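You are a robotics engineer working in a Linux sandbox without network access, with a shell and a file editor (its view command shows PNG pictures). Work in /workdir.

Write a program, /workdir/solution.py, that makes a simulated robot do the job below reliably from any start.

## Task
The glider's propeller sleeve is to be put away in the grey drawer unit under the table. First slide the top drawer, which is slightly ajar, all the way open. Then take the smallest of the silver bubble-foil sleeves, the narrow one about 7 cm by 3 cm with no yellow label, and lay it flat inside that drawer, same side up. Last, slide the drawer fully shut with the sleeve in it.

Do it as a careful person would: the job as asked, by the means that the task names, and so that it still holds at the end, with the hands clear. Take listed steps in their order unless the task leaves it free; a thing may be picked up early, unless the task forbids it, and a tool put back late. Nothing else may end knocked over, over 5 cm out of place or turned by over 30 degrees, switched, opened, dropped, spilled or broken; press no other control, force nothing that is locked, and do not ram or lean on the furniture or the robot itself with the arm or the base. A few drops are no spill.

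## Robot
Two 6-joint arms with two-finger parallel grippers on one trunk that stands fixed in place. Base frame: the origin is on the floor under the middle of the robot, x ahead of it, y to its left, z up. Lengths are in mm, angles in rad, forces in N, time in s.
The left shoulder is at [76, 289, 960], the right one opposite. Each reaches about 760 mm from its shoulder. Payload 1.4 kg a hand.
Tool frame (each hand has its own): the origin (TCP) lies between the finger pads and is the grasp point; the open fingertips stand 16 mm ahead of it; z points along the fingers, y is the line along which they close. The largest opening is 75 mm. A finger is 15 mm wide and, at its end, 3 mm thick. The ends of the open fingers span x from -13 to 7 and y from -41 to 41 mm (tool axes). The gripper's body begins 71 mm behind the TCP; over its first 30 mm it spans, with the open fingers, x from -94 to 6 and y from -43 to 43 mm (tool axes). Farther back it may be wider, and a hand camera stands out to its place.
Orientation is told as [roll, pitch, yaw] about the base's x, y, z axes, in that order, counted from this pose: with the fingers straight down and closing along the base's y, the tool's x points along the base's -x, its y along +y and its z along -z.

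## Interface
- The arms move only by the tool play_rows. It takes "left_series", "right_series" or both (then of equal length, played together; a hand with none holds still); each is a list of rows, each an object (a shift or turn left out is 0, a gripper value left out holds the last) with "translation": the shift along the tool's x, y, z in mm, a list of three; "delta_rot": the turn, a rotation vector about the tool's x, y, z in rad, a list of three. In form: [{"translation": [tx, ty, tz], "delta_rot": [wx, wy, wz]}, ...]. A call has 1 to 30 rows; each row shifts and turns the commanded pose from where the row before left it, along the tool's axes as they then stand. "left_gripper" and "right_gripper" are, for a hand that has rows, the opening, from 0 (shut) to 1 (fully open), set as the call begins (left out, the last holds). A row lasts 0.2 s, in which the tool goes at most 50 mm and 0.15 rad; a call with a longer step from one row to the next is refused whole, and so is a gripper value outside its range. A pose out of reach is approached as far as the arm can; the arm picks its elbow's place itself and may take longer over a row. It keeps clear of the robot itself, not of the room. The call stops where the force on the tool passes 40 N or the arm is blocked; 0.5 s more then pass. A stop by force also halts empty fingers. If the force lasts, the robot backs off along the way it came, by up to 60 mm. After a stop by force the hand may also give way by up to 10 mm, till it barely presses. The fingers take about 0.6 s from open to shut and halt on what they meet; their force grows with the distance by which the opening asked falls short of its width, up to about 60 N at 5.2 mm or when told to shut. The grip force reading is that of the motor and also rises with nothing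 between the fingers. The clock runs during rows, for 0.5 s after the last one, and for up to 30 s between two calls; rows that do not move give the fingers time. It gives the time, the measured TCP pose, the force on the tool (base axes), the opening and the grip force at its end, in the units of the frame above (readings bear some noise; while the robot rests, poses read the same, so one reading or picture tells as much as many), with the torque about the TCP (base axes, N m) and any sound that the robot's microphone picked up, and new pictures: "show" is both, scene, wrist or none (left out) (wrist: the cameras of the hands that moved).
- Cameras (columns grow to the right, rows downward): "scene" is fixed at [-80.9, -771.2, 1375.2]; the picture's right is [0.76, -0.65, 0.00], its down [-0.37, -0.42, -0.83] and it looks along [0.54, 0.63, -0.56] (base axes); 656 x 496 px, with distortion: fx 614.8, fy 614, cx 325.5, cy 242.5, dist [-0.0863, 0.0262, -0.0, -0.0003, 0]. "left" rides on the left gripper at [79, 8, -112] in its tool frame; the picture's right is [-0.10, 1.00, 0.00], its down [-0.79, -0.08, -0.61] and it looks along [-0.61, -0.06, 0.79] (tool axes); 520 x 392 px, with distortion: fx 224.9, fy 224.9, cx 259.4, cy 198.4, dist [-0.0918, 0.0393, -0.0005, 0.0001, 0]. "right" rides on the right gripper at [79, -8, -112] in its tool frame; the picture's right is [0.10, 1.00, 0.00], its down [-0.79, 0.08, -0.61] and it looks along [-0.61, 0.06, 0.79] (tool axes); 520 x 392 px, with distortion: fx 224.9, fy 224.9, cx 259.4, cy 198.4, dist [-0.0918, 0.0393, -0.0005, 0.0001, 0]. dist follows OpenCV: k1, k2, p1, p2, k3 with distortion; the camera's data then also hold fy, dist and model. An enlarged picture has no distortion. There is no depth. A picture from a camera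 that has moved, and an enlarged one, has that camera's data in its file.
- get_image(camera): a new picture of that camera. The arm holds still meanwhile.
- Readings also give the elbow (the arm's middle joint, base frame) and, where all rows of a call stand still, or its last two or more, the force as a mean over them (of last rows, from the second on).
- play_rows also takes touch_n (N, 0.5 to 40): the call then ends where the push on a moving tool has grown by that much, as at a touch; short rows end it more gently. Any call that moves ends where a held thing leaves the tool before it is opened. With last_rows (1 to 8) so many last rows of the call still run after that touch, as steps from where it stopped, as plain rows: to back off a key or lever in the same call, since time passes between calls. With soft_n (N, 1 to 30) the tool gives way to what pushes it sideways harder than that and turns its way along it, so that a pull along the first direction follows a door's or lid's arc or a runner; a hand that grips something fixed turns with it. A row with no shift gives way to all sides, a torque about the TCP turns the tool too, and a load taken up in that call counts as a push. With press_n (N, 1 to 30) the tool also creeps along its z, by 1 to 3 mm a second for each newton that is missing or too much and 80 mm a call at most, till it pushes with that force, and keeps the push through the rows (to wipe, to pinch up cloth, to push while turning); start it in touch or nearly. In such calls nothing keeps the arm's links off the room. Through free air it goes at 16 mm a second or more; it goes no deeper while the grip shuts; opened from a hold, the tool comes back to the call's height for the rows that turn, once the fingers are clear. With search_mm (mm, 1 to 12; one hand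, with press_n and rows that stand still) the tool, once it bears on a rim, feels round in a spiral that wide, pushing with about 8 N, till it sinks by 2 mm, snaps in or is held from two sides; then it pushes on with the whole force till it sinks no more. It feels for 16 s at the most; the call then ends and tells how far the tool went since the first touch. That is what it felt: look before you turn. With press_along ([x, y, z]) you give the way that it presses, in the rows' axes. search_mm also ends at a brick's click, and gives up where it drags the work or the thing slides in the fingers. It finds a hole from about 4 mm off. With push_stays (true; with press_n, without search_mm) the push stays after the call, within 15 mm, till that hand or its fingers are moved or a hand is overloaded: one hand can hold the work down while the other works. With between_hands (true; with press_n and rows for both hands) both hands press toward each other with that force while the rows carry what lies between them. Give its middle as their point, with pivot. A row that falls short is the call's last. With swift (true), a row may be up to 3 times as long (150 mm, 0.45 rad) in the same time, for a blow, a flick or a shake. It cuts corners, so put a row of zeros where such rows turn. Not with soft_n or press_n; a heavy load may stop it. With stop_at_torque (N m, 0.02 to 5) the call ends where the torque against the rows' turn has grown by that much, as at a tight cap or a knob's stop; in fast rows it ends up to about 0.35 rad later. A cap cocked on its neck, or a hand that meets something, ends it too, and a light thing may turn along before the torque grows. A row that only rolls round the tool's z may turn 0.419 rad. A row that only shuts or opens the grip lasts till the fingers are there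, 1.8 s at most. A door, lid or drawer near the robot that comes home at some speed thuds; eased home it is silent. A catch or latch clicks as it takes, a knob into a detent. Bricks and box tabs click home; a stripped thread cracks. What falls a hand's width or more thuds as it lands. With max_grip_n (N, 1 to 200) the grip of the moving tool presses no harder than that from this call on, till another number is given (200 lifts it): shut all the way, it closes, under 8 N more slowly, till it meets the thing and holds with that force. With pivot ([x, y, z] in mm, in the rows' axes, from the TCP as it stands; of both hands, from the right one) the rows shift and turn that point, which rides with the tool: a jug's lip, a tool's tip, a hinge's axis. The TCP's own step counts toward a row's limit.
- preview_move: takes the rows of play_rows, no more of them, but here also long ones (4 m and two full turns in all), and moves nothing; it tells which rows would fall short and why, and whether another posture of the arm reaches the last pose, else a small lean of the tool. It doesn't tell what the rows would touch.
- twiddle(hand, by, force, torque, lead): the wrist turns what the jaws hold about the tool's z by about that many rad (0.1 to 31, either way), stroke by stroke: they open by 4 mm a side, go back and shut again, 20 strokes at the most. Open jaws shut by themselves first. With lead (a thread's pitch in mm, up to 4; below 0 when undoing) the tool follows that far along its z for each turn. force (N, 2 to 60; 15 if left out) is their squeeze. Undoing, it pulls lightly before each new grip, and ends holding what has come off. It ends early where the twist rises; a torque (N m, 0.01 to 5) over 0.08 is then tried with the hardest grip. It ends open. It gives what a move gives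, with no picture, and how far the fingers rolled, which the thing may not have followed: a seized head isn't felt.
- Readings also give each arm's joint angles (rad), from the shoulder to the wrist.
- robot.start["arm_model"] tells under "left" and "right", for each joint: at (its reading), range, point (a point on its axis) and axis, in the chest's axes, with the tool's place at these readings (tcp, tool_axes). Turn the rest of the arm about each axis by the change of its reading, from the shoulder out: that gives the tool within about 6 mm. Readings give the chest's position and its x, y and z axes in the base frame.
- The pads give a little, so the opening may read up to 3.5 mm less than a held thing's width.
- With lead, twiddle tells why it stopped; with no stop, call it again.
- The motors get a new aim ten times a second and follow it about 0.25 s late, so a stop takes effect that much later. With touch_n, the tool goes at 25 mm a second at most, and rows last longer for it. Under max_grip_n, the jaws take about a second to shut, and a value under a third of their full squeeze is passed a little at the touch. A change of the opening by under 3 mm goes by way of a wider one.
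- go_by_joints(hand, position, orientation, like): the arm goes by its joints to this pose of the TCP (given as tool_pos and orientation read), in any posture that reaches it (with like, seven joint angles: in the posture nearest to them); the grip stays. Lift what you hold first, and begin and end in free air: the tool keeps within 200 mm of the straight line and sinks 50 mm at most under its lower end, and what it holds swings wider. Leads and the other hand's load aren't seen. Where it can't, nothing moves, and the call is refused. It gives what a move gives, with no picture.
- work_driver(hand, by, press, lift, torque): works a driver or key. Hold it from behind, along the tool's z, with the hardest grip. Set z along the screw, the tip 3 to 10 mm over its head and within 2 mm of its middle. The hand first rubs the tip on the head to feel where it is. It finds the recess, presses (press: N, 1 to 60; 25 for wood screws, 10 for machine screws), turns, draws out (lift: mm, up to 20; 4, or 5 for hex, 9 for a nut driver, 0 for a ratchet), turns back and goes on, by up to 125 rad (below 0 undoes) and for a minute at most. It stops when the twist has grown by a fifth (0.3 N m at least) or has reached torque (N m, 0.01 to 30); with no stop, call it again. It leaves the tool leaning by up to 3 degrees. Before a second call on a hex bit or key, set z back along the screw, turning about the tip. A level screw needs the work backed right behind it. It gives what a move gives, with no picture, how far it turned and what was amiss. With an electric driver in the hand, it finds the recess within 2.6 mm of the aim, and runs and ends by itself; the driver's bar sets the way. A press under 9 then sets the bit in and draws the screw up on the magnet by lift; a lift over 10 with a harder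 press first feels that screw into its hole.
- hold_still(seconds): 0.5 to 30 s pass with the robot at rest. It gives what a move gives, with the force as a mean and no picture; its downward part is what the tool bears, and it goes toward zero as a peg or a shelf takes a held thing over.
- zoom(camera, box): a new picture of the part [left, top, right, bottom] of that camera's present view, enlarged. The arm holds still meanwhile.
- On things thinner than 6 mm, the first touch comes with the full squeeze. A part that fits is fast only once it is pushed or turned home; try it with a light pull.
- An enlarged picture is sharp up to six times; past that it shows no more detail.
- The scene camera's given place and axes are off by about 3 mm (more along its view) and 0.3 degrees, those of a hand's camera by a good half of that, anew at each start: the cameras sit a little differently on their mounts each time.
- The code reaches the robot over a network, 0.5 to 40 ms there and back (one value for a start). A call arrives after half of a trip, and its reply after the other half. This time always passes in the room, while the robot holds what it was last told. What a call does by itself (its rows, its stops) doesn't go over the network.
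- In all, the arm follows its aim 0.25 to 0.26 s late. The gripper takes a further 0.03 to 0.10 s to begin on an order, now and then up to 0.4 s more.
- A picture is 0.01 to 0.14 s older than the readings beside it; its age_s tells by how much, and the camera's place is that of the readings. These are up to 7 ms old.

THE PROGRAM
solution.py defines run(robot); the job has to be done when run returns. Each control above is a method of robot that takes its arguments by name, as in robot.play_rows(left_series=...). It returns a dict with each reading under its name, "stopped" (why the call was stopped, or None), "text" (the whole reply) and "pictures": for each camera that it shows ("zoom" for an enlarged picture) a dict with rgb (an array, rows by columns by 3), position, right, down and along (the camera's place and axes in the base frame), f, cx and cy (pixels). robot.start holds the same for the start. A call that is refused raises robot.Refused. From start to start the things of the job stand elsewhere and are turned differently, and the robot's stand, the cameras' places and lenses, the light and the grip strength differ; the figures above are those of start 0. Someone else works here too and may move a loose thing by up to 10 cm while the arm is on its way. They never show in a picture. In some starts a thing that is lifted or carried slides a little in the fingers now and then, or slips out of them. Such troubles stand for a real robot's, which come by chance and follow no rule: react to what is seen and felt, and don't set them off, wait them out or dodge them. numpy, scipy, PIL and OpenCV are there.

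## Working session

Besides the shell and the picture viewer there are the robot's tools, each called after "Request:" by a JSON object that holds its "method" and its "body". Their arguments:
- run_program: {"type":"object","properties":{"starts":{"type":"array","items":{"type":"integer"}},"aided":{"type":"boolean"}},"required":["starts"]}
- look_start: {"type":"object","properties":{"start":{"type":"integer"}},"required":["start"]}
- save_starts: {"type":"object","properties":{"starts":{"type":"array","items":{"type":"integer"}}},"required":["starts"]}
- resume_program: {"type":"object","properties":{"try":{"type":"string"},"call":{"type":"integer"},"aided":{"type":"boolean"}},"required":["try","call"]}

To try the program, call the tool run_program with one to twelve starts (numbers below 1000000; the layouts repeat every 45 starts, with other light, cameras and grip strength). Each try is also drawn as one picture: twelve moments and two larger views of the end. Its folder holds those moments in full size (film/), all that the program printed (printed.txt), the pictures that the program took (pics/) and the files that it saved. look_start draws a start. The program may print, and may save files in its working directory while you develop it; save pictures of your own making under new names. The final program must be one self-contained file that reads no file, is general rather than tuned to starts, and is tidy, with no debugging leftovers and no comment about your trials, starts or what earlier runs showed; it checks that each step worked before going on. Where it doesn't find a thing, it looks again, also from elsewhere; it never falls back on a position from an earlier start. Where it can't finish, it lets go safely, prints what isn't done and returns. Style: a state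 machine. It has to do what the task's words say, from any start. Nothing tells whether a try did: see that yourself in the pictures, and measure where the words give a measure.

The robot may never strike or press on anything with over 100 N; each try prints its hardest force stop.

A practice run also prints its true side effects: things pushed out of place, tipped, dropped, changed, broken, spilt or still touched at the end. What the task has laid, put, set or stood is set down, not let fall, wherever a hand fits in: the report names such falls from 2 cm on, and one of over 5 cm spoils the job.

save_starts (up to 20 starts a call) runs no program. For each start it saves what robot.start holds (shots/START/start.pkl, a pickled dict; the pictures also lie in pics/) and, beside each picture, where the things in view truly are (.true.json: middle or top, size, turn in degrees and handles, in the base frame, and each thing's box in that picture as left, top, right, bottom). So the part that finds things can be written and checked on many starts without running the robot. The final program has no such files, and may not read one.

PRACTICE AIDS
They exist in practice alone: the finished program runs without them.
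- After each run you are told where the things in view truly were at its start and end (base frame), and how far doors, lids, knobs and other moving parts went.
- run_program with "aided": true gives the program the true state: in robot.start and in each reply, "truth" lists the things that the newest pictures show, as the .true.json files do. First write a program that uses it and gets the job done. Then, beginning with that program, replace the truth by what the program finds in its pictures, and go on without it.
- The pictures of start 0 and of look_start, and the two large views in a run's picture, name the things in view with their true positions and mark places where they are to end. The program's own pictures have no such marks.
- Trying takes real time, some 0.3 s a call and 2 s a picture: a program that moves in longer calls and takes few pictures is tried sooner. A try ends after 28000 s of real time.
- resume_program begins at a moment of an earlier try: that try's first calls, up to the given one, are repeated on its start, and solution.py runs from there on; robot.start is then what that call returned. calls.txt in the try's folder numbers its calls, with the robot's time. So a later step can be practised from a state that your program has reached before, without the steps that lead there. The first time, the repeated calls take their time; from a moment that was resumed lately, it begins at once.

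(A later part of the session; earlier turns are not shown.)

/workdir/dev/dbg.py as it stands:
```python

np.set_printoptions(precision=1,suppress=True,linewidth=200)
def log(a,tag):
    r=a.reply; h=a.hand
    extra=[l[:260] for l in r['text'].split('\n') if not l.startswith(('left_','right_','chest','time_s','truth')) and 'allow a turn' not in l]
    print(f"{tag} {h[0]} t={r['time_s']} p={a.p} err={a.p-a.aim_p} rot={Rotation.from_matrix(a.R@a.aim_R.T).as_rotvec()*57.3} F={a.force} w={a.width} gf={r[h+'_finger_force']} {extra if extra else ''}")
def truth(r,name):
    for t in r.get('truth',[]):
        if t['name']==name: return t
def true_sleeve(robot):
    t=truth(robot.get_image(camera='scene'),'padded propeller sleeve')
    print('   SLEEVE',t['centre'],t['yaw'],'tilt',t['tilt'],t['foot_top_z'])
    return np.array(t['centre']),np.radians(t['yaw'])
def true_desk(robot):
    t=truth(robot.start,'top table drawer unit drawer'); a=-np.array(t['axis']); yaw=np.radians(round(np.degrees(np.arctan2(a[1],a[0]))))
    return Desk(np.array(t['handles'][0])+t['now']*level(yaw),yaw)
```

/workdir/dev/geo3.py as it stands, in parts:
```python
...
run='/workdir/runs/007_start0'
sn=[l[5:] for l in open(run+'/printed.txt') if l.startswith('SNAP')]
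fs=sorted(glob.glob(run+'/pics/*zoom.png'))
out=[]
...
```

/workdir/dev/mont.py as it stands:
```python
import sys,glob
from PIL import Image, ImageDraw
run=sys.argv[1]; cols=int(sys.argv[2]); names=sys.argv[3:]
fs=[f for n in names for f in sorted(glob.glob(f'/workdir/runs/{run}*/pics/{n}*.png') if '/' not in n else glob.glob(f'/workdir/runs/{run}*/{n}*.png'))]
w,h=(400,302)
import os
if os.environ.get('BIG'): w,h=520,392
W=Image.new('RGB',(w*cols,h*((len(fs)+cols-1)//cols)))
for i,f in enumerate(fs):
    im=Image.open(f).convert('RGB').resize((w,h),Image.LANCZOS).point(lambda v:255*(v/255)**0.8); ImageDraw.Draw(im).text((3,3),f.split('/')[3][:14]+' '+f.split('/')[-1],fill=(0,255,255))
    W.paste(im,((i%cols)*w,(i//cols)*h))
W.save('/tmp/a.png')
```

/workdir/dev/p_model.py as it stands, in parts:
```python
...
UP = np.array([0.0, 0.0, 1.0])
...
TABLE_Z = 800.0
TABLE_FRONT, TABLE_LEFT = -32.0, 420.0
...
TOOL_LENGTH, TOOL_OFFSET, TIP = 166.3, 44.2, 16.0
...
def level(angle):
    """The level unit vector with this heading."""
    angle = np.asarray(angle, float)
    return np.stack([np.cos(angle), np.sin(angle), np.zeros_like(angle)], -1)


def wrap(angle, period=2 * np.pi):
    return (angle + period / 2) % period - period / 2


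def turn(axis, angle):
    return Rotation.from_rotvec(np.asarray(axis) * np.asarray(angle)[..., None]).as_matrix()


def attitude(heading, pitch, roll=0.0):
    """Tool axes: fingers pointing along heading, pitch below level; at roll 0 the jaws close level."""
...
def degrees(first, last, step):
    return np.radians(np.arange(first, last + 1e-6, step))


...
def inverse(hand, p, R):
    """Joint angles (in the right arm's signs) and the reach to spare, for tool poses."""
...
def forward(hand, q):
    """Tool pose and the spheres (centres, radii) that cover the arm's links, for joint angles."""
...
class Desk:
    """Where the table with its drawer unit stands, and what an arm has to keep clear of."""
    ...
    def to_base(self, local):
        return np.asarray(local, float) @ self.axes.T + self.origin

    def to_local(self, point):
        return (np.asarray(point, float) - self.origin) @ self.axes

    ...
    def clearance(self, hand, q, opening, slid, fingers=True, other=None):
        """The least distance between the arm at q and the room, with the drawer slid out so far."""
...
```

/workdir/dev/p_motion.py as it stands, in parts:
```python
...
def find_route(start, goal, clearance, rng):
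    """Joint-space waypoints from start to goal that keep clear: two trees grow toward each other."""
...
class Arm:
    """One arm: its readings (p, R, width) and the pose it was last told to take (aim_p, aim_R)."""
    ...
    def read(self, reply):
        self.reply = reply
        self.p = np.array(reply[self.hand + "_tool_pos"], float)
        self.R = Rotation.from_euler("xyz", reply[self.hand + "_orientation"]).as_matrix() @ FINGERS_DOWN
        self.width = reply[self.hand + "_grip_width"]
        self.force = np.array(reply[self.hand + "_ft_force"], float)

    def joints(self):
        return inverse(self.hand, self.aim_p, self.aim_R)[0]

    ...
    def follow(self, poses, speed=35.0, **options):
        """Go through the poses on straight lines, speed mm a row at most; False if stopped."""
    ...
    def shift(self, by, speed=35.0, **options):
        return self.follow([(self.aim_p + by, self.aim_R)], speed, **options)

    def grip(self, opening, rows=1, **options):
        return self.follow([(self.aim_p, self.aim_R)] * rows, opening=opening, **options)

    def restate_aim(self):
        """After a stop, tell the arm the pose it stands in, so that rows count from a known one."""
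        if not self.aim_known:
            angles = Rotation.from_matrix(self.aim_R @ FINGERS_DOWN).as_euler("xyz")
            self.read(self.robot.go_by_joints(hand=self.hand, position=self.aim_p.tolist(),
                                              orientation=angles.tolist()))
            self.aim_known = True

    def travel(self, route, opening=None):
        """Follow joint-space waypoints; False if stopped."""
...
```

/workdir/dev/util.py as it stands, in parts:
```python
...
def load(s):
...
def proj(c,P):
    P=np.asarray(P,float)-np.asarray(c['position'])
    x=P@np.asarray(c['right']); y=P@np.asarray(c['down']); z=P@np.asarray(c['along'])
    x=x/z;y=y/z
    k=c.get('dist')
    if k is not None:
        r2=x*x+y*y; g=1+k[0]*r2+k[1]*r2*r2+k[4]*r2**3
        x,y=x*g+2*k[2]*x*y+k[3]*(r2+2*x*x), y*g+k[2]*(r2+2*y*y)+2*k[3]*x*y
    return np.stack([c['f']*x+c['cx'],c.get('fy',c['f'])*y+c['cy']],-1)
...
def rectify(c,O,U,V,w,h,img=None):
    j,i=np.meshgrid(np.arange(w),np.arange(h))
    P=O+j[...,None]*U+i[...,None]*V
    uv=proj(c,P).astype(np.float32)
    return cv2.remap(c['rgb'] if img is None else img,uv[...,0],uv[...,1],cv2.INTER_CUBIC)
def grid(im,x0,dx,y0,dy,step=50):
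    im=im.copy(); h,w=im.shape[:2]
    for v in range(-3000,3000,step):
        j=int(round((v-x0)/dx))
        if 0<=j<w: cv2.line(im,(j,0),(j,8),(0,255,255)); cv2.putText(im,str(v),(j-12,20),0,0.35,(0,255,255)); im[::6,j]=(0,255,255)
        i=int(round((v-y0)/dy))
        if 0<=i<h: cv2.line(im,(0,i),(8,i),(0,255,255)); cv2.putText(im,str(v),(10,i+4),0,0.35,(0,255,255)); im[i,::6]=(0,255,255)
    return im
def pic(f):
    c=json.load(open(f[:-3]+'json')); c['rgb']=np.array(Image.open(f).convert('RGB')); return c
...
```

Request:
{"method": "run_program", "body": {"starts": [21], "aided": true}}

```text
start 21: the program ran to its end; ended at 57 s after 47 calls; force stops 2, the hardest at 40 N; side effects: none; picture: runs/010_start21/film.png
truly, at the start (base frame, mm): top table drawer unit drawer middle [787.0, -90.0, 588.0], slid to 40.0 (shut 0.0, open 445.0); padded propeller sleeve middle [698.0, 188.0, 804.0], turned -98.0 degrees
truly, at the end (base frame, mm): top table drawer unit drawer middle [787.0, -90.0, 588.0], slid to 40.0 (shut 0.0, open 445.0); padded propeller sleeve middle [636.0, 185.0, 804.0], turned -88.0 degrees; calibrate button middle [864.0, 120.0, 842.0], slid to -0.0 (shut 0.0, open 2.0); throttle stick middle [909.0, 230.0, 851.0], turned to -28.0 degrees (shut -28.0, open 28.0); radio transmitter middle [954.0, 180.0, 826.0], turned -90.0 degrees; transmitter power switch middle [922.0, 186.0, 849.0], slid to 0.0 (shut 0.0, open 12.0); aileron stick middle [918.0, 130.0, 854.0], turned to -0.0 degrees (shut -28.0, open 28.0); rate switch middle [953.0, 246.0, 855.0], turned to -18.0 degrees (shut -18.0, open 18.0); flap switch middle [953.0, 114.0, 855.0], turned to -18.0 degrees (shut -18.0, open 18.0);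 pencil middle [687.0, -79.0, 582.0], turned -87.0 degrees; servo tester switch middle [961.0, -34.0, 825.0], slid to 0.0 (shut 0.0, open 12.0)
truly, parts that move: top table drawer unit drawer slides from 0 (shut) to 445 (open) mm: 40 at the start, 40 to 40 on the way, 40 at the end; calibrate button slides from 0 (shut) to 2 (open) mm: -0 at the start, -0 to -0 on the way, -0 at the end; throttle stick turns from -28 (shut) to 28 (open) degrees: -28 at the start, -28 to -28 on the way, -28 at the end; transmitter power switch slides from 0 (shut) to 12 (open) mm: 0 at the start, 0 to 0 on the way, 0 at the end; aileron stick turns from -28 (shut) to 28 (open) degrees: -0 at the start, -0 to -0 on the way, -0 at the end; rate switch turns from -18 (shut) to 18 (open) degrees: -18 at the start, -18 to -18 on the way, -18 at the end; flap switch turns from -18 (shut) to 18 (open) degrees: -18 at the start, -18 to -18 on the way, -18 at the end; servo tester switch slides from 0 (shut) to 12 (open) mm: 0 at the start, 0 to 0 on the way, 0 at the end
] err=[ 0.2  0.9 -6.9] rot=[ 0.3  0.9 -0.1] F=[ 6.7  0.  -0.7] w=0.0 gf=40.1 
down l t=40.7 p=[612.1 169.3 820.4] err=[ 2.6  0.4 14.3] rot=[-0.1 -0.7 -0.1] F=[-1.7  1.   5. ] w=0.0 gf=40.2 
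stroke l t=41.8 p=[618.9 168.2 821.9] err=[0. 0. 0.] rot=[0. 0. 0.] F=[ 1.9 -0.7  0.4] w=0.0 gf=0.0 ['stops so far: 1, the hardest at 40 N', 'stopped in row 3 (left hand): the force on the tool passed its limit at 40 N (the readings are from after the stop); the commanded pose is now the measured one']
   SLEEVE [658.0, 189.0, 804.0] -93.0 tilt 0 [800.0, 809.0]
up l t=43.1 p=[615.7 169.  864.4] err=[ -3.2   0.8 -12.5] rot=[ 0.2  1.  -0. ] F=[-0.2  0.7 -2.7] w=0.0 gf=0.2 ['stops so far: 1, the hardest at 40 N']
   SLEEVE [658.0, 189.0, 804.0] -93.0 tilt 0 [800.0, 809.0]
pull end rolled g [685.8 213.2 812.9] slack 95.97650058442804
go slack95 l t=46.8 p=[687.8 216.6 857.3] err=[2.  3.4 9.4] rot=[ 0.3 -0.8 -0.1] F=[-4.8  1.6  2.8] w=0.0 gf=0.1 ['stops so far: 1, the hardest at 40 N']
down l t=48.5 p=[689.2 215.3 817.6] err=[ 3.4  2.1 14.7] rot=[ 0.2 -1.3 -0.3] F=[-3.6  1.1  3.6] w=0.0 gf=0.1 ['stops so far: 1, the hardest at 40 N']
stroke l t=50.5 p=[644.  217.9 818. ] err=[13.1  1.8 15.1] rot=[-0.5 -3.7  0.5] F=[ 7.3 -0.1 -1.6] w=0.0 gf=0.1 ['stops so far: 1, the hardest at 40 N']
   SLEEVE [646.0, 187.0, 805.0] -82.0 tilt 4 [798.0, 812.0]
up l t=51.8 p=[629.1 219.1 848.4] err=[-1.8  3.  -9.5] rot=[-0.2  0.8  0.5] F=[ 5.5  0.3 -4. ] w=0.0 gf=0.1 ['stops so far: 1, the hardest at 40 N']
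   SLEEVE [636.0, 185.0, 804.0] -88.0 tilt 0 [800.0, 809.0]
push end rolled g [585.8 210.1 812.9] slack 195.69462004769156
go slack195 l t=53.0 p=[584.6 210.8 841.1] err=[-1.2  0.7 -6.8] rot=[ 0.1  1.  -0.3] F=[ 5.1  0.4 -2.5] w=0.0 gf=0.1 ['stops so far: 1, the hardest at 40 N']
down l t=54.7 p=[589.9 210.  816.8] err=[ 4.1 -0.1 13.9] rot=[-0.3 -1.6 -0.3] F=[-4.5  0.7  4.6] w=0.0 gf=0.0 ['stops so far: 1, the hardest at 40 N']
stroke l t=55.8 p=[598.6 212.5 818.8] err=[0. 0. 0.] rot=[0. 0. 0.] F=[ 0.7 -0.2  0.5] w=0.0 gf=0.1 ['stops so far: 2, the hardest at 40 N', 'stopped in row 3 (left hand): the force on the tool passed its limit at 40 N (the readings are from after the stop); the commanded pose is now the measured one']
   SLEEVE [636.0, 185.0, 804.0] -88.0 tilt 0 [800.0, 809.0]
up l t=57.1 p=[595.8 212.4 861.8] err=[ -2.8  -0.1 -12. ] rot=[0.1 1.4 0. ] F=[-1.1  0.3 -3.1] w=0.0 gf=0.1 ['stops so far: 2, the hardest at 40 N']
   SLEEVE [636.0, 185.0, 804.0] -88.0 tilt 0 [800.0, 809.0]
```

```bash
cd /workdir/runs && d=$(ls -d *start21 | tail -1); echo $d; grep -E "SLEEVE| g |^down|^stroke" $d/printed.txt | cut -c1-150 | awk '!s[$0]++'; cd ../dev; python3 - <<EOF
from util import *
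import glob
run='/workdir/runs/$d'
l=[l for l in open(run+'/printed.txt') if l.startswith('ZOOM')][0][5:]
c0,yaw=eval(l.replace('] ','],')); c=pic(sorted(glob.glob(run+'/pics/*zoom.png'))[0])
U=np.array([np.cos(yaw),np.sin(yaw),0]);V=np.array([np.sin(yaw),-np.cos(yaw),0])
im=rectify(c,np.array(c0)-60*U-40*V,U/6,V/6,720,480)
Image.fromarray(np.hstack([grid(im,-60,1/6,40,-1/6,10),c['rgb'][:480]])).save('/tmp/a.png')
EOF
```

```text
010_start21
   SLEEVE [698.0, 188.0, 804.0] -98.0 tilt 0 [800.0, 809.0]
drag44 g [686.7 190.  825.1] slack 37.63756091204414
down l t=11.8 p=[693.5 190.7 829.4] err=[ 6.8  0.7 18.3] rot=[-0.3 -1.9  0.3] F=[0.7 0.4 2. ] w=0.0 gf=39.8 
stroke l t=13.1 p=[674.7 193.2 822. ] err=[12.7 -1.1 10.9] rot=[-0.6 -2.8  0.1] F=[10.7 -0.9  0.9] w=0.0 gf=40.4 
drag44 side g [686.7 190.  825.1] slack 37.63756091204414
down l t=17.6 p=[693.9 189.2 829.2] err=[ 7.2 -0.8 18.1] rot=[-0.4 -1.9  0. ] F=[-2.8  0.1  2.8] w=0.0 gf=39.9 
stroke l t=19.3 p=[684.3 150.2 821.4] err=[ 4.6 -0.4 10.3] rot=[-0.3 -1.2 -0.3] F=[-8.3  2.2  1.4] w=0.0 gf=40.3 
   SLEEVE [701.0, 185.0, 804.0] -99.0 tilt 0 [800.0, 809.0]
drag rolled g [687.6 187.3 821.9] slack 92.07644498131066
down l t=25.8 p=[694.3 186.4 828. ] err=[ 6.7 -0.9 20.1] rot=[-1.  -2.3  0.1] F=[-2.1  0.5  3. ] w=0.0 gf=40.3 
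stroke l t=27.5 p=[699.9 223.8 823.1] err=[ 5.3 -2.9 15.2] rot=[-0.5 -1.8  0.3] F=[-0.7 -0.6  1.7] w=0.0 gf=40.0 
   SLEEVE [702.0, 185.0, 804.0] -99.0 tilt 0 [800.0, 809.0]
pull end 44 g [722.5 157.7 816.1] slack -2.4383049542120716
down l t=34.0 p=[724.6 157.4 822.1] err=[ 2.1 -0.3 16. ] rot=[-0.2 -1.6 -0.3] F=[ 2.4 -0.5  1.9] w=0.0 gf=39.7 
stroke l t=35.9 p=[689.4 163.8 822.1] err=[16.3 -1.7 16. ] rot=[-0.8 -4.2 -0.3] F=[12.6 -2.5  0.1] w=0.0 gf=39.9 
   SLEEVE [676.0, 186.0, 804.0] -94.0 tilt 0 [800.0, 809.0]
   SLEEVE [658.0, 189.0, 804.0] -93.0 tilt 0 [800.0, 809.0]
push end 44 g [609.5 168.9 816.1] slack 109.30226201358403
down l t=40.7 p=[612.1 169.3 820.4] err=[ 2.6  0.4 14.3] rot=[-0.1 -0.7 -0.1] F=[-1.7  1.   5. ] w=0.0 gf=40.2 
stroke l t=41.8 p=[618.9 168.2 821.9] err=[0. 0. 0.] rot=[0. 0. 0.] F=[ 1.9 -0.7  0.4] w=0.0 gf=0.0 ['stops so far: 1, the hardest at 40 N', 'stopped 
pull end rolled g [685.8 213.2 812.9] slack 95.97650058442804
down l t=48.5 p=[689.2 215.3 817.6] err=[ 3.4  2.1 14.7] rot=[ 0.2 -1.3 -0.3] F=[-3.6  1.1  3.6] w=0.0 gf=0.1 ['stops so far: 1, the hardest at 40 N']
stroke l t=50.5 p=[644.  217.9 818. ] err=[13.1  1.8 15.1] rot=[-0.5 -3.7  0.5] F=[ 7.3 -0.1 -1.6] w=0.0 gf=0.1 ['stops so far: 1, the hardest at 40 N
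   SLEEVE [646.0, 187.0, 805.0] -82.0 tilt 4 [798.0, 812.0]
   SLEEVE [636.0, 185.0, 804.0] -88.0 tilt 0 [800.0, 809.0]
push end rolled g [585.8 210.1 812.9] slack 195.69462004769156
down l t=54.7 p=[589.9 210.  816.8] err=[ 4.1 -0.1 13.9] rot=[-0.3 -1.6 -0.3] F=[-4.5  0.7  4.6] w=0.0 gf=0.0 ['stops so far: 1, the hardest at 40 N']
stroke l t=55.8 p=[598.6 212.5 818.8] err=[0. 0. 0.] rot=[0. 0. 0.] F=[ 0.7 -0.2  0.5] w=0.0 gf=0.1 ['stops so far: 2, the hardest at 40 N', 'stopped 
```

View /tmp/a.png

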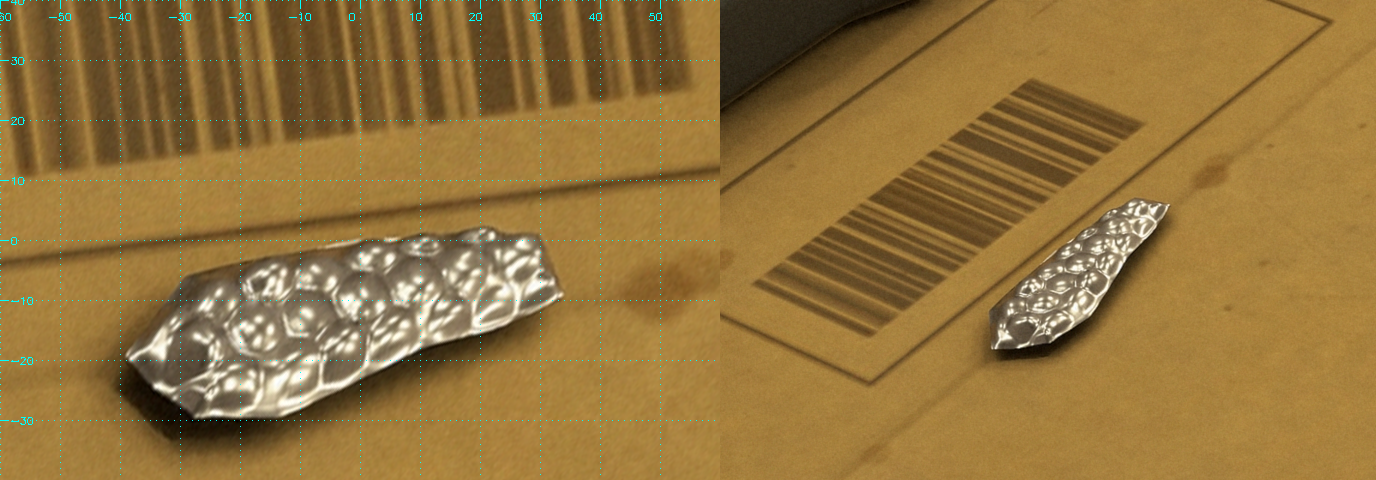

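```bash
cd /workdir/dev && cat > e4.py <<'EOF'
def run(robot):
    D=true_desk(robot); A=Arm(robot,'left'); B=Arm(robot,'right'); rng=np.random.default_rng(0)
    def go(a,p,R,opening=None):
        a.restate_aim()
        q,sl=inverse(a.hand,p,R)
        a.travel(find_route(a.joints(),q,lambda q:D.clearance(a.hand,q,75,40),rng),opening)
    def park(a):
        p,R=forward(a.hand,np.array([0.0,-0.6,2.3,1.2,1.57,0]))[:2]; go(a,p,R)
    park(A); park(B)
    def tcp(tip,R,w=0):
        tips=np.array([(x,s*(w/2+3),16) for x in (-6,7) for s in (-1,1)])@R.T
        return tip-TIP*R[:,2]-UP*(tips[:,2].min()-TIP*R[2,2])
    def sl():
        t=truth(robot.get_image(camera='scene'),'padded propeller sleeve')
        return np.array(t['centre']),np.radians(t['yaw']+11),f"{t['centre']} {t['yaw']+11} tilt {t['tilt']} {t['foot_top_z']}"
    def down(g,R):
        A.follow([(g-6*UP,R)],8)
        for k in range(6):
            z=A.p[2]; A.shift(-5*UP)
            if z-A.p[2]<1.5: break
        return f'k{k} dz{A.p[2]-g[2]:.1f} dxy{A.p[:2]-g[:2]}'
    trials=[(20,46,0),(45,44,0),(-45,44,0),(55,44,0),(-55,44,0),(65,44,0),(0,16,0),(30,16,0),(-40,16,0),(0,16,-18),(45,22,0),(0,46,0)]
    home=D.to_base([TABLE_FRONT+55,260,800]); az=np.arctan2(home[1]-300,home[0]-60)
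    c,yaw,txt=sl()
    for i,(mis,pitch,off) in enumerate(trials):
        h=az+wrap(yaw-np.radians(mis)-az,np.pi); R=attitude(h,np.radians(pitch))
        ax=level(h+np.radians(mis))
        g=tcp(np.array([c[0],c[1],800])+off*ax+(4 if pitch>30 else 9)*level(h),R)
        q,s=inverse('left',g,R); cl=D.clearance('left',q,75,40,fingers=False)
        print(f'T mis{mis} p{pitch} off{off} head{np.degrees(h):.0f} slack{s:.0f} cl{cl:.0f} | before {txt}')
        if s<0 or cl<4: continue
        go(A,g+[0,0,30],R,75)
        d=down(g,R)
        A.grip(0,max_grip_n=10,show='wrist'); w=A.width; t1=sl()[2]
        A.follow([(g+30*UP,R)],10); c2,yaw2,t2=sl()
        print(f'   {d} w{w} -> {t1} | lifted w{A.width} {t2}')
        if c2[2]>810 and i+1<len(trials):
            want=az+np.radians(trials[i+1][0])*0.5; dh=wrap(want-yaw2,np.pi); dh=np.clip(h+dh,az-0.6,az+0.6)-h
            R=attitude(h+dh,np.radians(pitch)); g=tcp(home,R)
            A.follow([(g+30*UP,R)],20)
        d=down(g,R); A.grip(60); A.follow([(g+40*UP,R)],10); c,yaw,txt=sl()
EOF
cat p_model.py p_motion.py dbg.py e4.py > ../solution.py
```

```text
(no output)
```

Request:
{"method": "run_program", "body": {"starts": [9], "aided": true}}

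```text
start 9: the program crashed; ended at 182 s after 141 calls; force stops 0; side effects: prop sleeve is still touched; picture: runs/011_start9/film.png
truly, at the start (base frame, mm): top table drawer unit drawer middle [787.0, -90.0, 588.0], slid to 40.0 (shut 0.0, open 445.0); padded propeller sleeve middle [607.0, 190.0, 804.0], turned -34.0 degrees
truly, at the end (base frame, mm): top table drawer unit drawer middle [787.0, -90.0, 588.0], slid to 40.0 (shut 0.0, open 445.0); padded propeller sleeve middle [607.0, 174.0, 804.0], turned -49.0 degrees; calibrate button middle [864.0, 120.0, 842.0], slid to -0.0 (shut 0.0, open 2.0); radio transmitter middle [954.0, 180.0, 826.0], turned -90.0 degrees; throttle stick middle [909.0, 230.0, 851.0], turned to -28.0 degrees (shut -28.0, open 28.0); aileron stick middle [918.0, 130.0, 854.0], turned to -0.0 degrees (shut -28.0, open 28.0); transmitter power switch middle [922.0, 186.0, 849.0], slid to 0.0 (shut 0.0, open 12.0); flap switch middle [953.0, 114.0, 855.0], turned to -18.0 degrees (shut -18.0, open 18.0); pencil middle [687.0, -79.0, 582.0], turned -87.0 degrees; rate switch middle [953.0, 246.0, 855.0], turned to -18.0 degrees (shut -18.0, open 18.0); servo tester switch middle [961.0, -34.0, 825.0], slid to 0.0 (shut 0.0, open 12.0); servo tester middle [985.0, -80.0, 822.0], turned -90.0 degrees; servo tester knob middle [967.0, -114.0, 826.0], turned to 0.0 degrees (shut -70.0, open 70.0); battery pack middle [1050.0, 30.0, 836.0], turned -86.0 degrees
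truly, parts that move: top table drawer unit drawer slides from 0 (shut) to 445 (open) mm: 40 at the start, 40 to 40 on the way, 40 at the end; vice screw bar turns from 0 (shut) to 200 (open) degrees: -0 at the start, -0 to -0 on the way, -0 at the end; vice jaw slides from 0 (shut) to 80 (open) mm: -0 at the start, -0 to -0 on the way, -0 at the end; calibrate button slides from 0 (shut) to 2 (open) mm: -0 at the start, -0 to -0 on the way, -0 at the end; throttle stick turns from -28 (shut) to 28 (open) degrees: -28 at the start, -28 to -28 on the way, -28 at the end; transmitter power switch slides from 0 (shut) to 12 (open) mm: 0 at the start, 0 to 0 on the way, 0 at the end; aileron stick turns from -28 (shut) to 28 (open) degrees: -0 at the start, -0 to -0 on the way, -0 at the end; rate switch turns from -18 (shut) to 18 (open) degrees: -18 at the start, -18 to -18 on the way, -18 at the end
tilt 4 [804.0, 818.0]
T mis55 p44 off0 head-44 slack96 cl47 | before [608.0, 165.0, 804.0] 11.0 tilt 0 [800.0, 809.0]
   k0 dz8.1 dxy[ 1.7 -1.7] w17.9 -> [596.0, 175.0, 805.0] -55.0 tilt 4 [799.0, 811.0] | lifted w17.9 [587.0, 180.0, 812.0] -54.0 tilt 6 [805.0, 820.0]
T mis-55 p44 off0 head14 slack112 cl47 | before [601.0, 184.0, 804.0] -41.0 tilt 0 [800.0, 809.0]
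   k0 dz8.6 dxy[2.5 0.6] w23.6 -> [609.0, 177.0, 804.0] -1.0 tilt 0 [800.0, 809.0] | lifted w23.5 [593.0, 182.0, 812.0] 0.0 tilt 3 [806.0, 819.0]
T mis65 p44 off0 head-58 slack63 cl30 | before [616.0, 168.0, 804.0] 7.0 tilt 0 [800.0, 809.0]
   k0 dz7.4 dxy[ 1.1 -2.1] w65.1 -> [615.0, 167.0, 804.0] 6.0 tilt 0 [800.0, 809.0] | lifted w64.9 [606.0, 170.0, 811.0] 6.0 tilt 3 [805.0, 817.0]
T mis0 p16 off0 head16 slack174 cl18 | before [604.0, 176.0, 822.0] 16.0 tilt 3 [816.0, 828.0]
   k0 dz10.5 dxy[ 5.4 -6.1] w22.8 -> [606.0, 157.0, 805.0] 10.0 tilt 3 [799.0, 810.0] | lifted w22.8 [596.0, 167.0, 817.0] 11.0 tilt 4 [810.0, 824.0]
T mis30 p16 off0 head-27 slack188 cl18 | before [608.0, 161.0, 804.0] 3.0 tilt 0 [800.0, 809.0]
   k0 dz12.6 dxy[6.5 0.1] w21.4 -> [603.0, 158.0, 805.0] -21.0 tilt 3 [799.0, 810.0] | lifted w21.4 [596.0, 162.0, 817.0] -20.0 tilt 5 [809.0, 824.0]
T mis-40 p16 off0 head6 slack186 cl18 | before [608.0, 179.0, 804.0] -34.0 tilt 0 [800.0, 809.0]
   k0 dz12.0 dxy[ 5.6 -5. ] w23.3 -> [612.0, 164.0, 805.0] -3.0 tilt 2 [799.0, 810.0] | lifted w23.1 [604.0, 171.0, 817.0] -3.0 tilt 3 [810.0, 824.0]
T mis0 p16 off-18 head-12 slack208 cl21 | before [612.0, 164.0, 804.0] -12.0 tilt 0 [800.0, 809.0]
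   k0 dz12.8 dxy[ 5.8 -3.8] w24.1 -> [608.0, 151.0, 805.0] -16.0 tilt 1 [800.0, 809.0] | lifted w24.1 [601.0, 161.0, 817.0] -15.0 tilt 3 [811.0, 823.0]
T mis45 p22 off0 head-34 slack158 cl25 | before [621.0, 167.0, 804.0] 11.0 tilt 0 [800.0, 809.0]
Traceback (most recent call last):
  File "solution.py", line 387, in run
    A.grip(0,max_grip_n=10,show='wrist'); w=A.width; t1=sl()[2]
                                                        ~~^^
  File "solution.py", line 368, in sl
    return np.array(t['centre']),np.radians(t['yaw']+11),f"{t['centre']} {t['yaw']+11} tilt {t['tilt']} {t['foot_top_z']}"
                    ~^^^^^^^^^^
TypeError: 'NoneType' object is not subscriptable
```

```bash
cd /workdir/dev && head -6 ../runs/011_start9/printed.txt; python3 mont.py 011 4 '*left'
```

```text
T mis20 p46 off0 head-43 slack93 cl48 | before [607.0, 190.0, 804.0] -23.0 tilt 0 [800.0, 809.0]
   k0 dz8.2 dxy[3.1 2.4] w23.5 -> [611.0, 186.0, 805.0] -49.0 tilt 3 [799.0, 810.0] | lifted w23.5 [601.0, 188.0, 812.0] -48.0 tilt 3 [805.0, 818.0]
T mis45 p44 off0 head-37 slack95 cl47 | before [618.0, 170.0, 804.0] 8.0 tilt 0 [800.0, 809.0]
   k0 dz9.0 dxy[ 2.2 -2. ] w23.5 -> [617.0, 167.0, 805.0] -35.0 tilt 3 [799.0, 811.0] | lifted w23.5 [607.0, 171.0, 812.0] -34.0 tilt 5 [806.0, 818.0]
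T mis-45 p44 off0 head9 slack102 cl47 | before [613.0, 171.0, 804.0] -36.0 tilt 0 [800.0, 809.0]
   k0 dz9.1 dxy[2.4 0.7] w21.4 -> [611.0, 164.0, 804.0] -2.0 tilt 0 [800.0, 809.0] | lifted w21.4 [597.0, 169.0, 811.0] -2.0 tilt 4 [804.0, 818.0]
```

View /tmp/a.png

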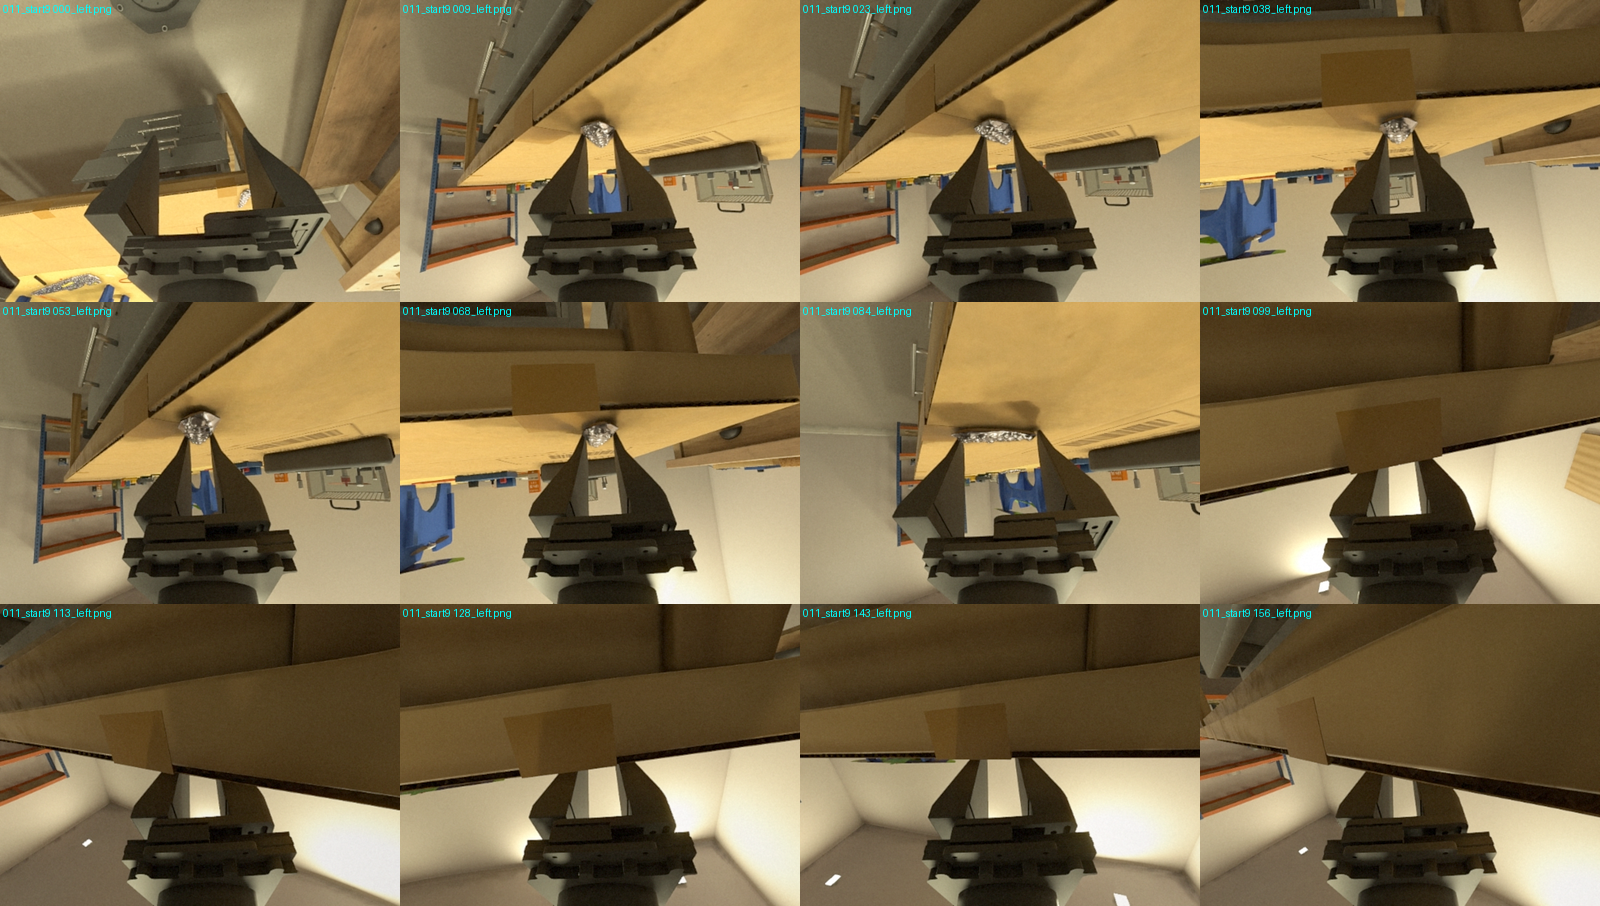

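```bash
cd /workdir/dev && cat > p_vision.py <<'EOF'


# -------------------------------------------------------------------------------------- vision

def project(picture, points):
    """Pixel places of base-frame points; nan for those behind the camera or far out of view."""
    ray = np.asarray(points, float) - picture["position"]
    depth = ray @ picture["along"]
    depth = np.where(depth > 5, depth, np.nan)
    x, y = ray @ picture["right"] / depth, ray @ picture["down"] / depth
    r2 = np.where(x * x + y * y < 3, x * x + y * y, np.nan)
    k1, k2, p1, p2, k3 = picture.get("dist", np.zeros(5))
    gain = 1 + r2 * (k1 + r2 * (k2 + r2 * k3))
    u = x * gain + 2 * p1 * x * y + p2 * (r2 + 2 * x * x)
    v = y * gain + 2 * p2 * x * y + p1 * (r2 + 2 * y * y)
    return np.stack([picture["f"] * u + picture["cx"], picture.get("fy", picture["f"]) * v + picture["cy"]], -1)


def sample(picture, points, image=None):
    """The picture's values at a 2-D array of points, and which of the points are in view."""
    image = picture["rgb"].astype(np.float32) if image is None else image
    uv = np.nan_to_num(project(picture, points), nan=-9).astype(np.float32)
    seen = (uv >= 0).all(-1) & (uv[..., 0] <= image.shape[1] - 1) & (uv[..., 1] <= image.shape[0] - 1)
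    if "blind" in picture:
        seen &= cv2.remap(picture["blind"], uv[..., 0], uv[..., 1], cv2.INTER_NEAREST) == 0
    return cv2.remap(image, uv[..., 0], uv[..., 1], cv2.INTER_LINEAR), seen


def plane(xs, ys, z):
    """A map of points on a level plane: x runs down the rows, y along the columns."""
    x, y = np.meshgrid(xs, ys, indexing="ij")
    return np.stack([x, y, np.full_like(x, z, dtype=float)], -1)


def yellowness(rgb):
    return np.maximum(np.minimum(rgb[..., 0], 1.35 * rgb[..., 1]) - rgb[..., 2], 0).astype(np.float32)


def find_corner(picture):
    """The front left corner of the cardboard-covered table top, roughly: (Desk, strength)."""
    yellow = yellowness(picture["rgb"].astype(np.float32))
    yellow = np.clip(yellow / np.percentile(yellow, 90), 0.35, 1)
    xs, ys = np.arange(200, 1300, 8.0), np.arange(-900, 900, 8.0)
    best = (0.0, None)
    for yaw in degrees(-75, 75, 2.5):
        axes = turn(UP, yaw)
        value, seen = sample(picture, plane(xs, ys, TABLE_Z) @ axes.T, yellow)

        def mean(rows, columns):
            """Mean over a rectangle whose place is counted in cells from each cell."""
            def total(a):
                sums = cv2.integral(np.pad(a.astype(np.float32), 80))
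                i, j = np.ogrid[80:80 + len(xs), 80:80 + len(ys)]
                return (sums[i + rows[1], j + columns[1]] - sums[i + rows[0], j + columns[1]]
                        - sums[i + rows[1], j + columns[0]] + sums[i + rows[0], j + columns[0]])
            count = total(seen)
            return np.where(count > 20, total(value * seen) / np.maximum(count, 1), np.nan)

        front = mean((0, 4), (-70, 0)) - mean((-4, 0), (-70, 0))
        left = mean((0, 32), (-4, 0)) - mean((0, 32), (0, 4))
        inside = mean((0, 32), (-60, 0)) - mean((-24, -8), (-60, 0))
        score = np.nan_to_num(np.maximum(front, 0) * np.maximum(left, 0) * np.maximum(inside, 0))
        i, j = np.unravel_index(score.argmax(), score.shape)
        if score[i, j] > best[0]:
            origin = axes @ [xs[i] - 4 - TABLE_FRONT, ys[j] - 4 - TABLE_LEFT, 0]
            best = (score[i, j], Desk(origin, yaw))
    return best[1], best[0]


def edge_points(picture, points):
    """Along each row of points, which runs off the table top: the column where the top ends."""
    rgb, seen = sample(picture, points)
    bright = cv2.GaussianBlur(np.log(rgb[..., 0] + rgb[..., 1] + 20), (0, 0), 1.2)
    drop = bright[:, :-4] - bright[:, 4:]
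    yellow = yellowness(rgb)[:, :-4]
    drop *= (yellow > 0.55 * np.median(yellow[:, :10])) & seen[:, :-4] & seen[:, 4:]
    strong = drop > np.maximum(0.6 * drop.max(1, keepdims=True), 0.08)
    peak = strong & (drop >= np.roll(drop, 1, 1)) & (drop >= np.roll(drop, -1, 1))
    rows = np.flatnonzero(peak.any(1))
    return rows, peak.argmax(1)[rows] + 2.0


def consensus_line(t, s, slopes):
    """The line s = a + b t that the most points lie on: a, b and how many do."""
    if len(t) < 8:
        return 0.0, 0.0, 0
    rest = s - slopes[:, None] * t
    near = np.abs(rest[:, :, None] - rest[:, None, :]) < 2.5
    i, j = np.unravel_index(near.sum(-1).argmax(), rest.shape)
    on = near[i, j]
    b, a = np.polyfit(t[on], s[on], 1) if len(slopes) > 1 else (slopes[0], rest[0, on].mean())
    return a, b, int(on.sum())


def find_desk(picture):
    """The desk frame from the table top's front and left edges, or None."""
    desk, strength = find_corner(picture)
    if strength < 0.004:
        return None
    for reach in (45, 20):
        across = np.arange(-reach, reach + 1.0)
        along = np.arange(TABLE_LEFT - 900, TABLE_LEFT - 15, 6.0)
        rows, at = edge_points(picture, desk.to_base(plane(TABLE_FRONT - across, along, TABLE_Z).swapaxes(0, 1)))
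        shift, slope, front_count = consensus_line(along[rows], reach - at, np.linspace(-0.08, 0.08, 65))
        yaw = desk.yaw - np.arctan(slope)
        desk = Desk(desk.to_base([TABLE_FRONT + shift, 0, 0]) - TABLE_FRONT * level(yaw), yaw)
        along = np.arange(TABLE_FRONT + 10, TABLE_FRONT + 280, 4.0)
        rows, at = edge_points(picture, desk.to_base(plane(along, TABLE_LEFT + across, TABLE_Z)))
        shift, _, left_count = consensus_line(along[rows], at - reach, np.zeros(1))
        desk = Desk(desk.to_base([0, shift, 0]), yaw)
    return desk if front_count >= 35 and left_count >= 15 else None
EOF
cat > lib.py <<'EOF'
import os
_here=os.path.dirname(os.path.abspath(__file__))
for _f in ('p_model','p_motion','p_vision','p_plan'):
    if os.path.exists(f'{_here}/{_f}.py'): exec(compile(open(f'{_here}/{_f}.py').read(),f'{_here}/{_f}.py','exec'))
from util import load,pic,Image,json,pickle
def desk_of(s):
    d,R,o,S,T=load(s%45); return Desk(o+40*R[:,0],np.arctan2(R[1,0],R[0,0])),np.array(S['centre']),np.radians(S['yaw']+11)
EOF
cat > t_desk.py <<'EOF'
from lib import *
import time,sys
E=[]
for s in range(65):
    D,c,yaw=desk_of(s); P=load(s)[0]['pictures']['scene']; t=time.time()
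    d0,st=find_corner(P); d=find_desk(P)
    if d is None: print(s,'NONE',round(st,4),D.to_local(d0.origin)); continue
    e=np.r_[D.to_local(d.origin)[:2],np.degrees(d.yaw-D.yaw)]; E.append(e)
    print(s,round(st,3),e,end=' | ' if s%4<3 else '\n')
E=np.array(E); print('\n',np.median(E,0),E.std(0),time.time()-t)
EOF
python3 t_desk.py
```

```text
0 NONE 0.0844 [  21.8 -609.     0. ]
1 0.166 [-3.9 -0.4  0.4] | 2 0.126 [1.3 4.8 0. ] | 3 0.171 [-0.5 -8.8 -0.2]
4 0.104 [-0.2 -1.4 -0.3] | 5 0.106 [ 1.4  8.2 -0.1] | 6 0.206 [ 4.9  5.1 -0.2] | 7 0.186 [ 5.2  2.6 -0. ]
8 0.038 [-8.8 -5.  -0.2] | 9 0.203 [ 2.5 -9.  -0. ] | 10 0.153 [-1.9  7.8 -0.1] | 11 0.146 [-2.   0.1 -0.3]
12 0.157 [ 6.5  0.8 -0.1] | 13 0.139 [-1.2  3.6 -0.2] | 14 0.186 [-2.9  1.7 -0. ] | 15 0.101 [-5.7 11.2  0.3]
16 0.152 [-1.2  8.6 -0.3] | 17 0.217 [-0.8 -3.5 -0.1] | 18 0.192 [ 1.2  1.  -0.1] | 19 0.121 [ 9.4 10.6 -0.3]
20 0.16 [ 0.5 -2.5  0. ] | 21 0.135 [-13.4   3.   -0.4] | 22 0.174 [ 2.9 12.2 -0.4] | 23 0.162 [ 2.8 17.2  0. ]
24 0.155 [  1.3 -10.8   0.4] | 25 0.156 [2.3 6.6 0. ] | 26 0.15 [-0.1 -3.3  0. ] | 27 0.166 [ 3.6 10.9  0. ]
28 0.17 [-6.3  5.1  0.3] | 29 0.16 [ 6.3  6.5 -0.1] | 30 0.177 [-7.2 -5.7  0.3] | 31 0.162 [-3.1  6.  -0.2]
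32 0.179 [ 1.9 -9.6 -0.1] | 33 0.168 [-4.5  8.6  0.1] | 34 0.164 [  1.6 -20.    0.1] | 35 0.179 [4.3 0.8 0.2]
36 0.199 [-4.3  3.1 -0.1] | 37 0.152 [ 4.3  9.5 -0.2] | 38 0.076 [-2.4 12.5  0.3] | 39 0.162 [-0.1 21.1 -0.3]
40 0.173 [ 2.4  0.6 -0.2] | 41 0.178 [0.  4.2 0.1] | 42 0.08 [  4.9 -83.1  -0.5] | 43 0.104 [-6.1 -9.7  0.3]
44 0.076 [ -6.4 -52.    0.2] | 45 0.165 [2.8 1.5 0.3] | 46 0.168 [  6.5 -10.   -0.2] | 47 0.146 [ 0.7 15.4  0.1]
48 0.175 [-5.3 10.7  0.2] | 49 0.14 [-3.7 -1.6 -0.2] | 50 0.152 [-2.5 -1.1  0. ] | 51 0.151 [-6.8 -0.8 -0.3]
52 0.174 [-0.7 14.2 -0.1] | 53 0.176 [-0.6  2.3 -0.1] | 54 0.156 [-7.4 -2.3  0.3] | 55 0.15 [-15.8  -8.3   0.1]
56 0.171 [ 2.4 -3.6  0. ] | 57 0.133 [ -0.1 -15.3  -0. ] | 58 0.168 [-0.6 -4.5 -0.1] | 59 0.062 [  1.8 -82.7   0.2]
60 0.183 [-8.1  0.3  0.2] | 61 0.08 [-1.  17.   0.2] | 62 0.095 [-4.7 -2.5 -0.4] | 63 0.155 [ 2.6 -3.   0.3]
64 0.182 [-3.3 -1.   0.1] | 
 [-0.4  0.8 -0. ] [ 4.7 17.9  0.2] 1.063136339187622
```

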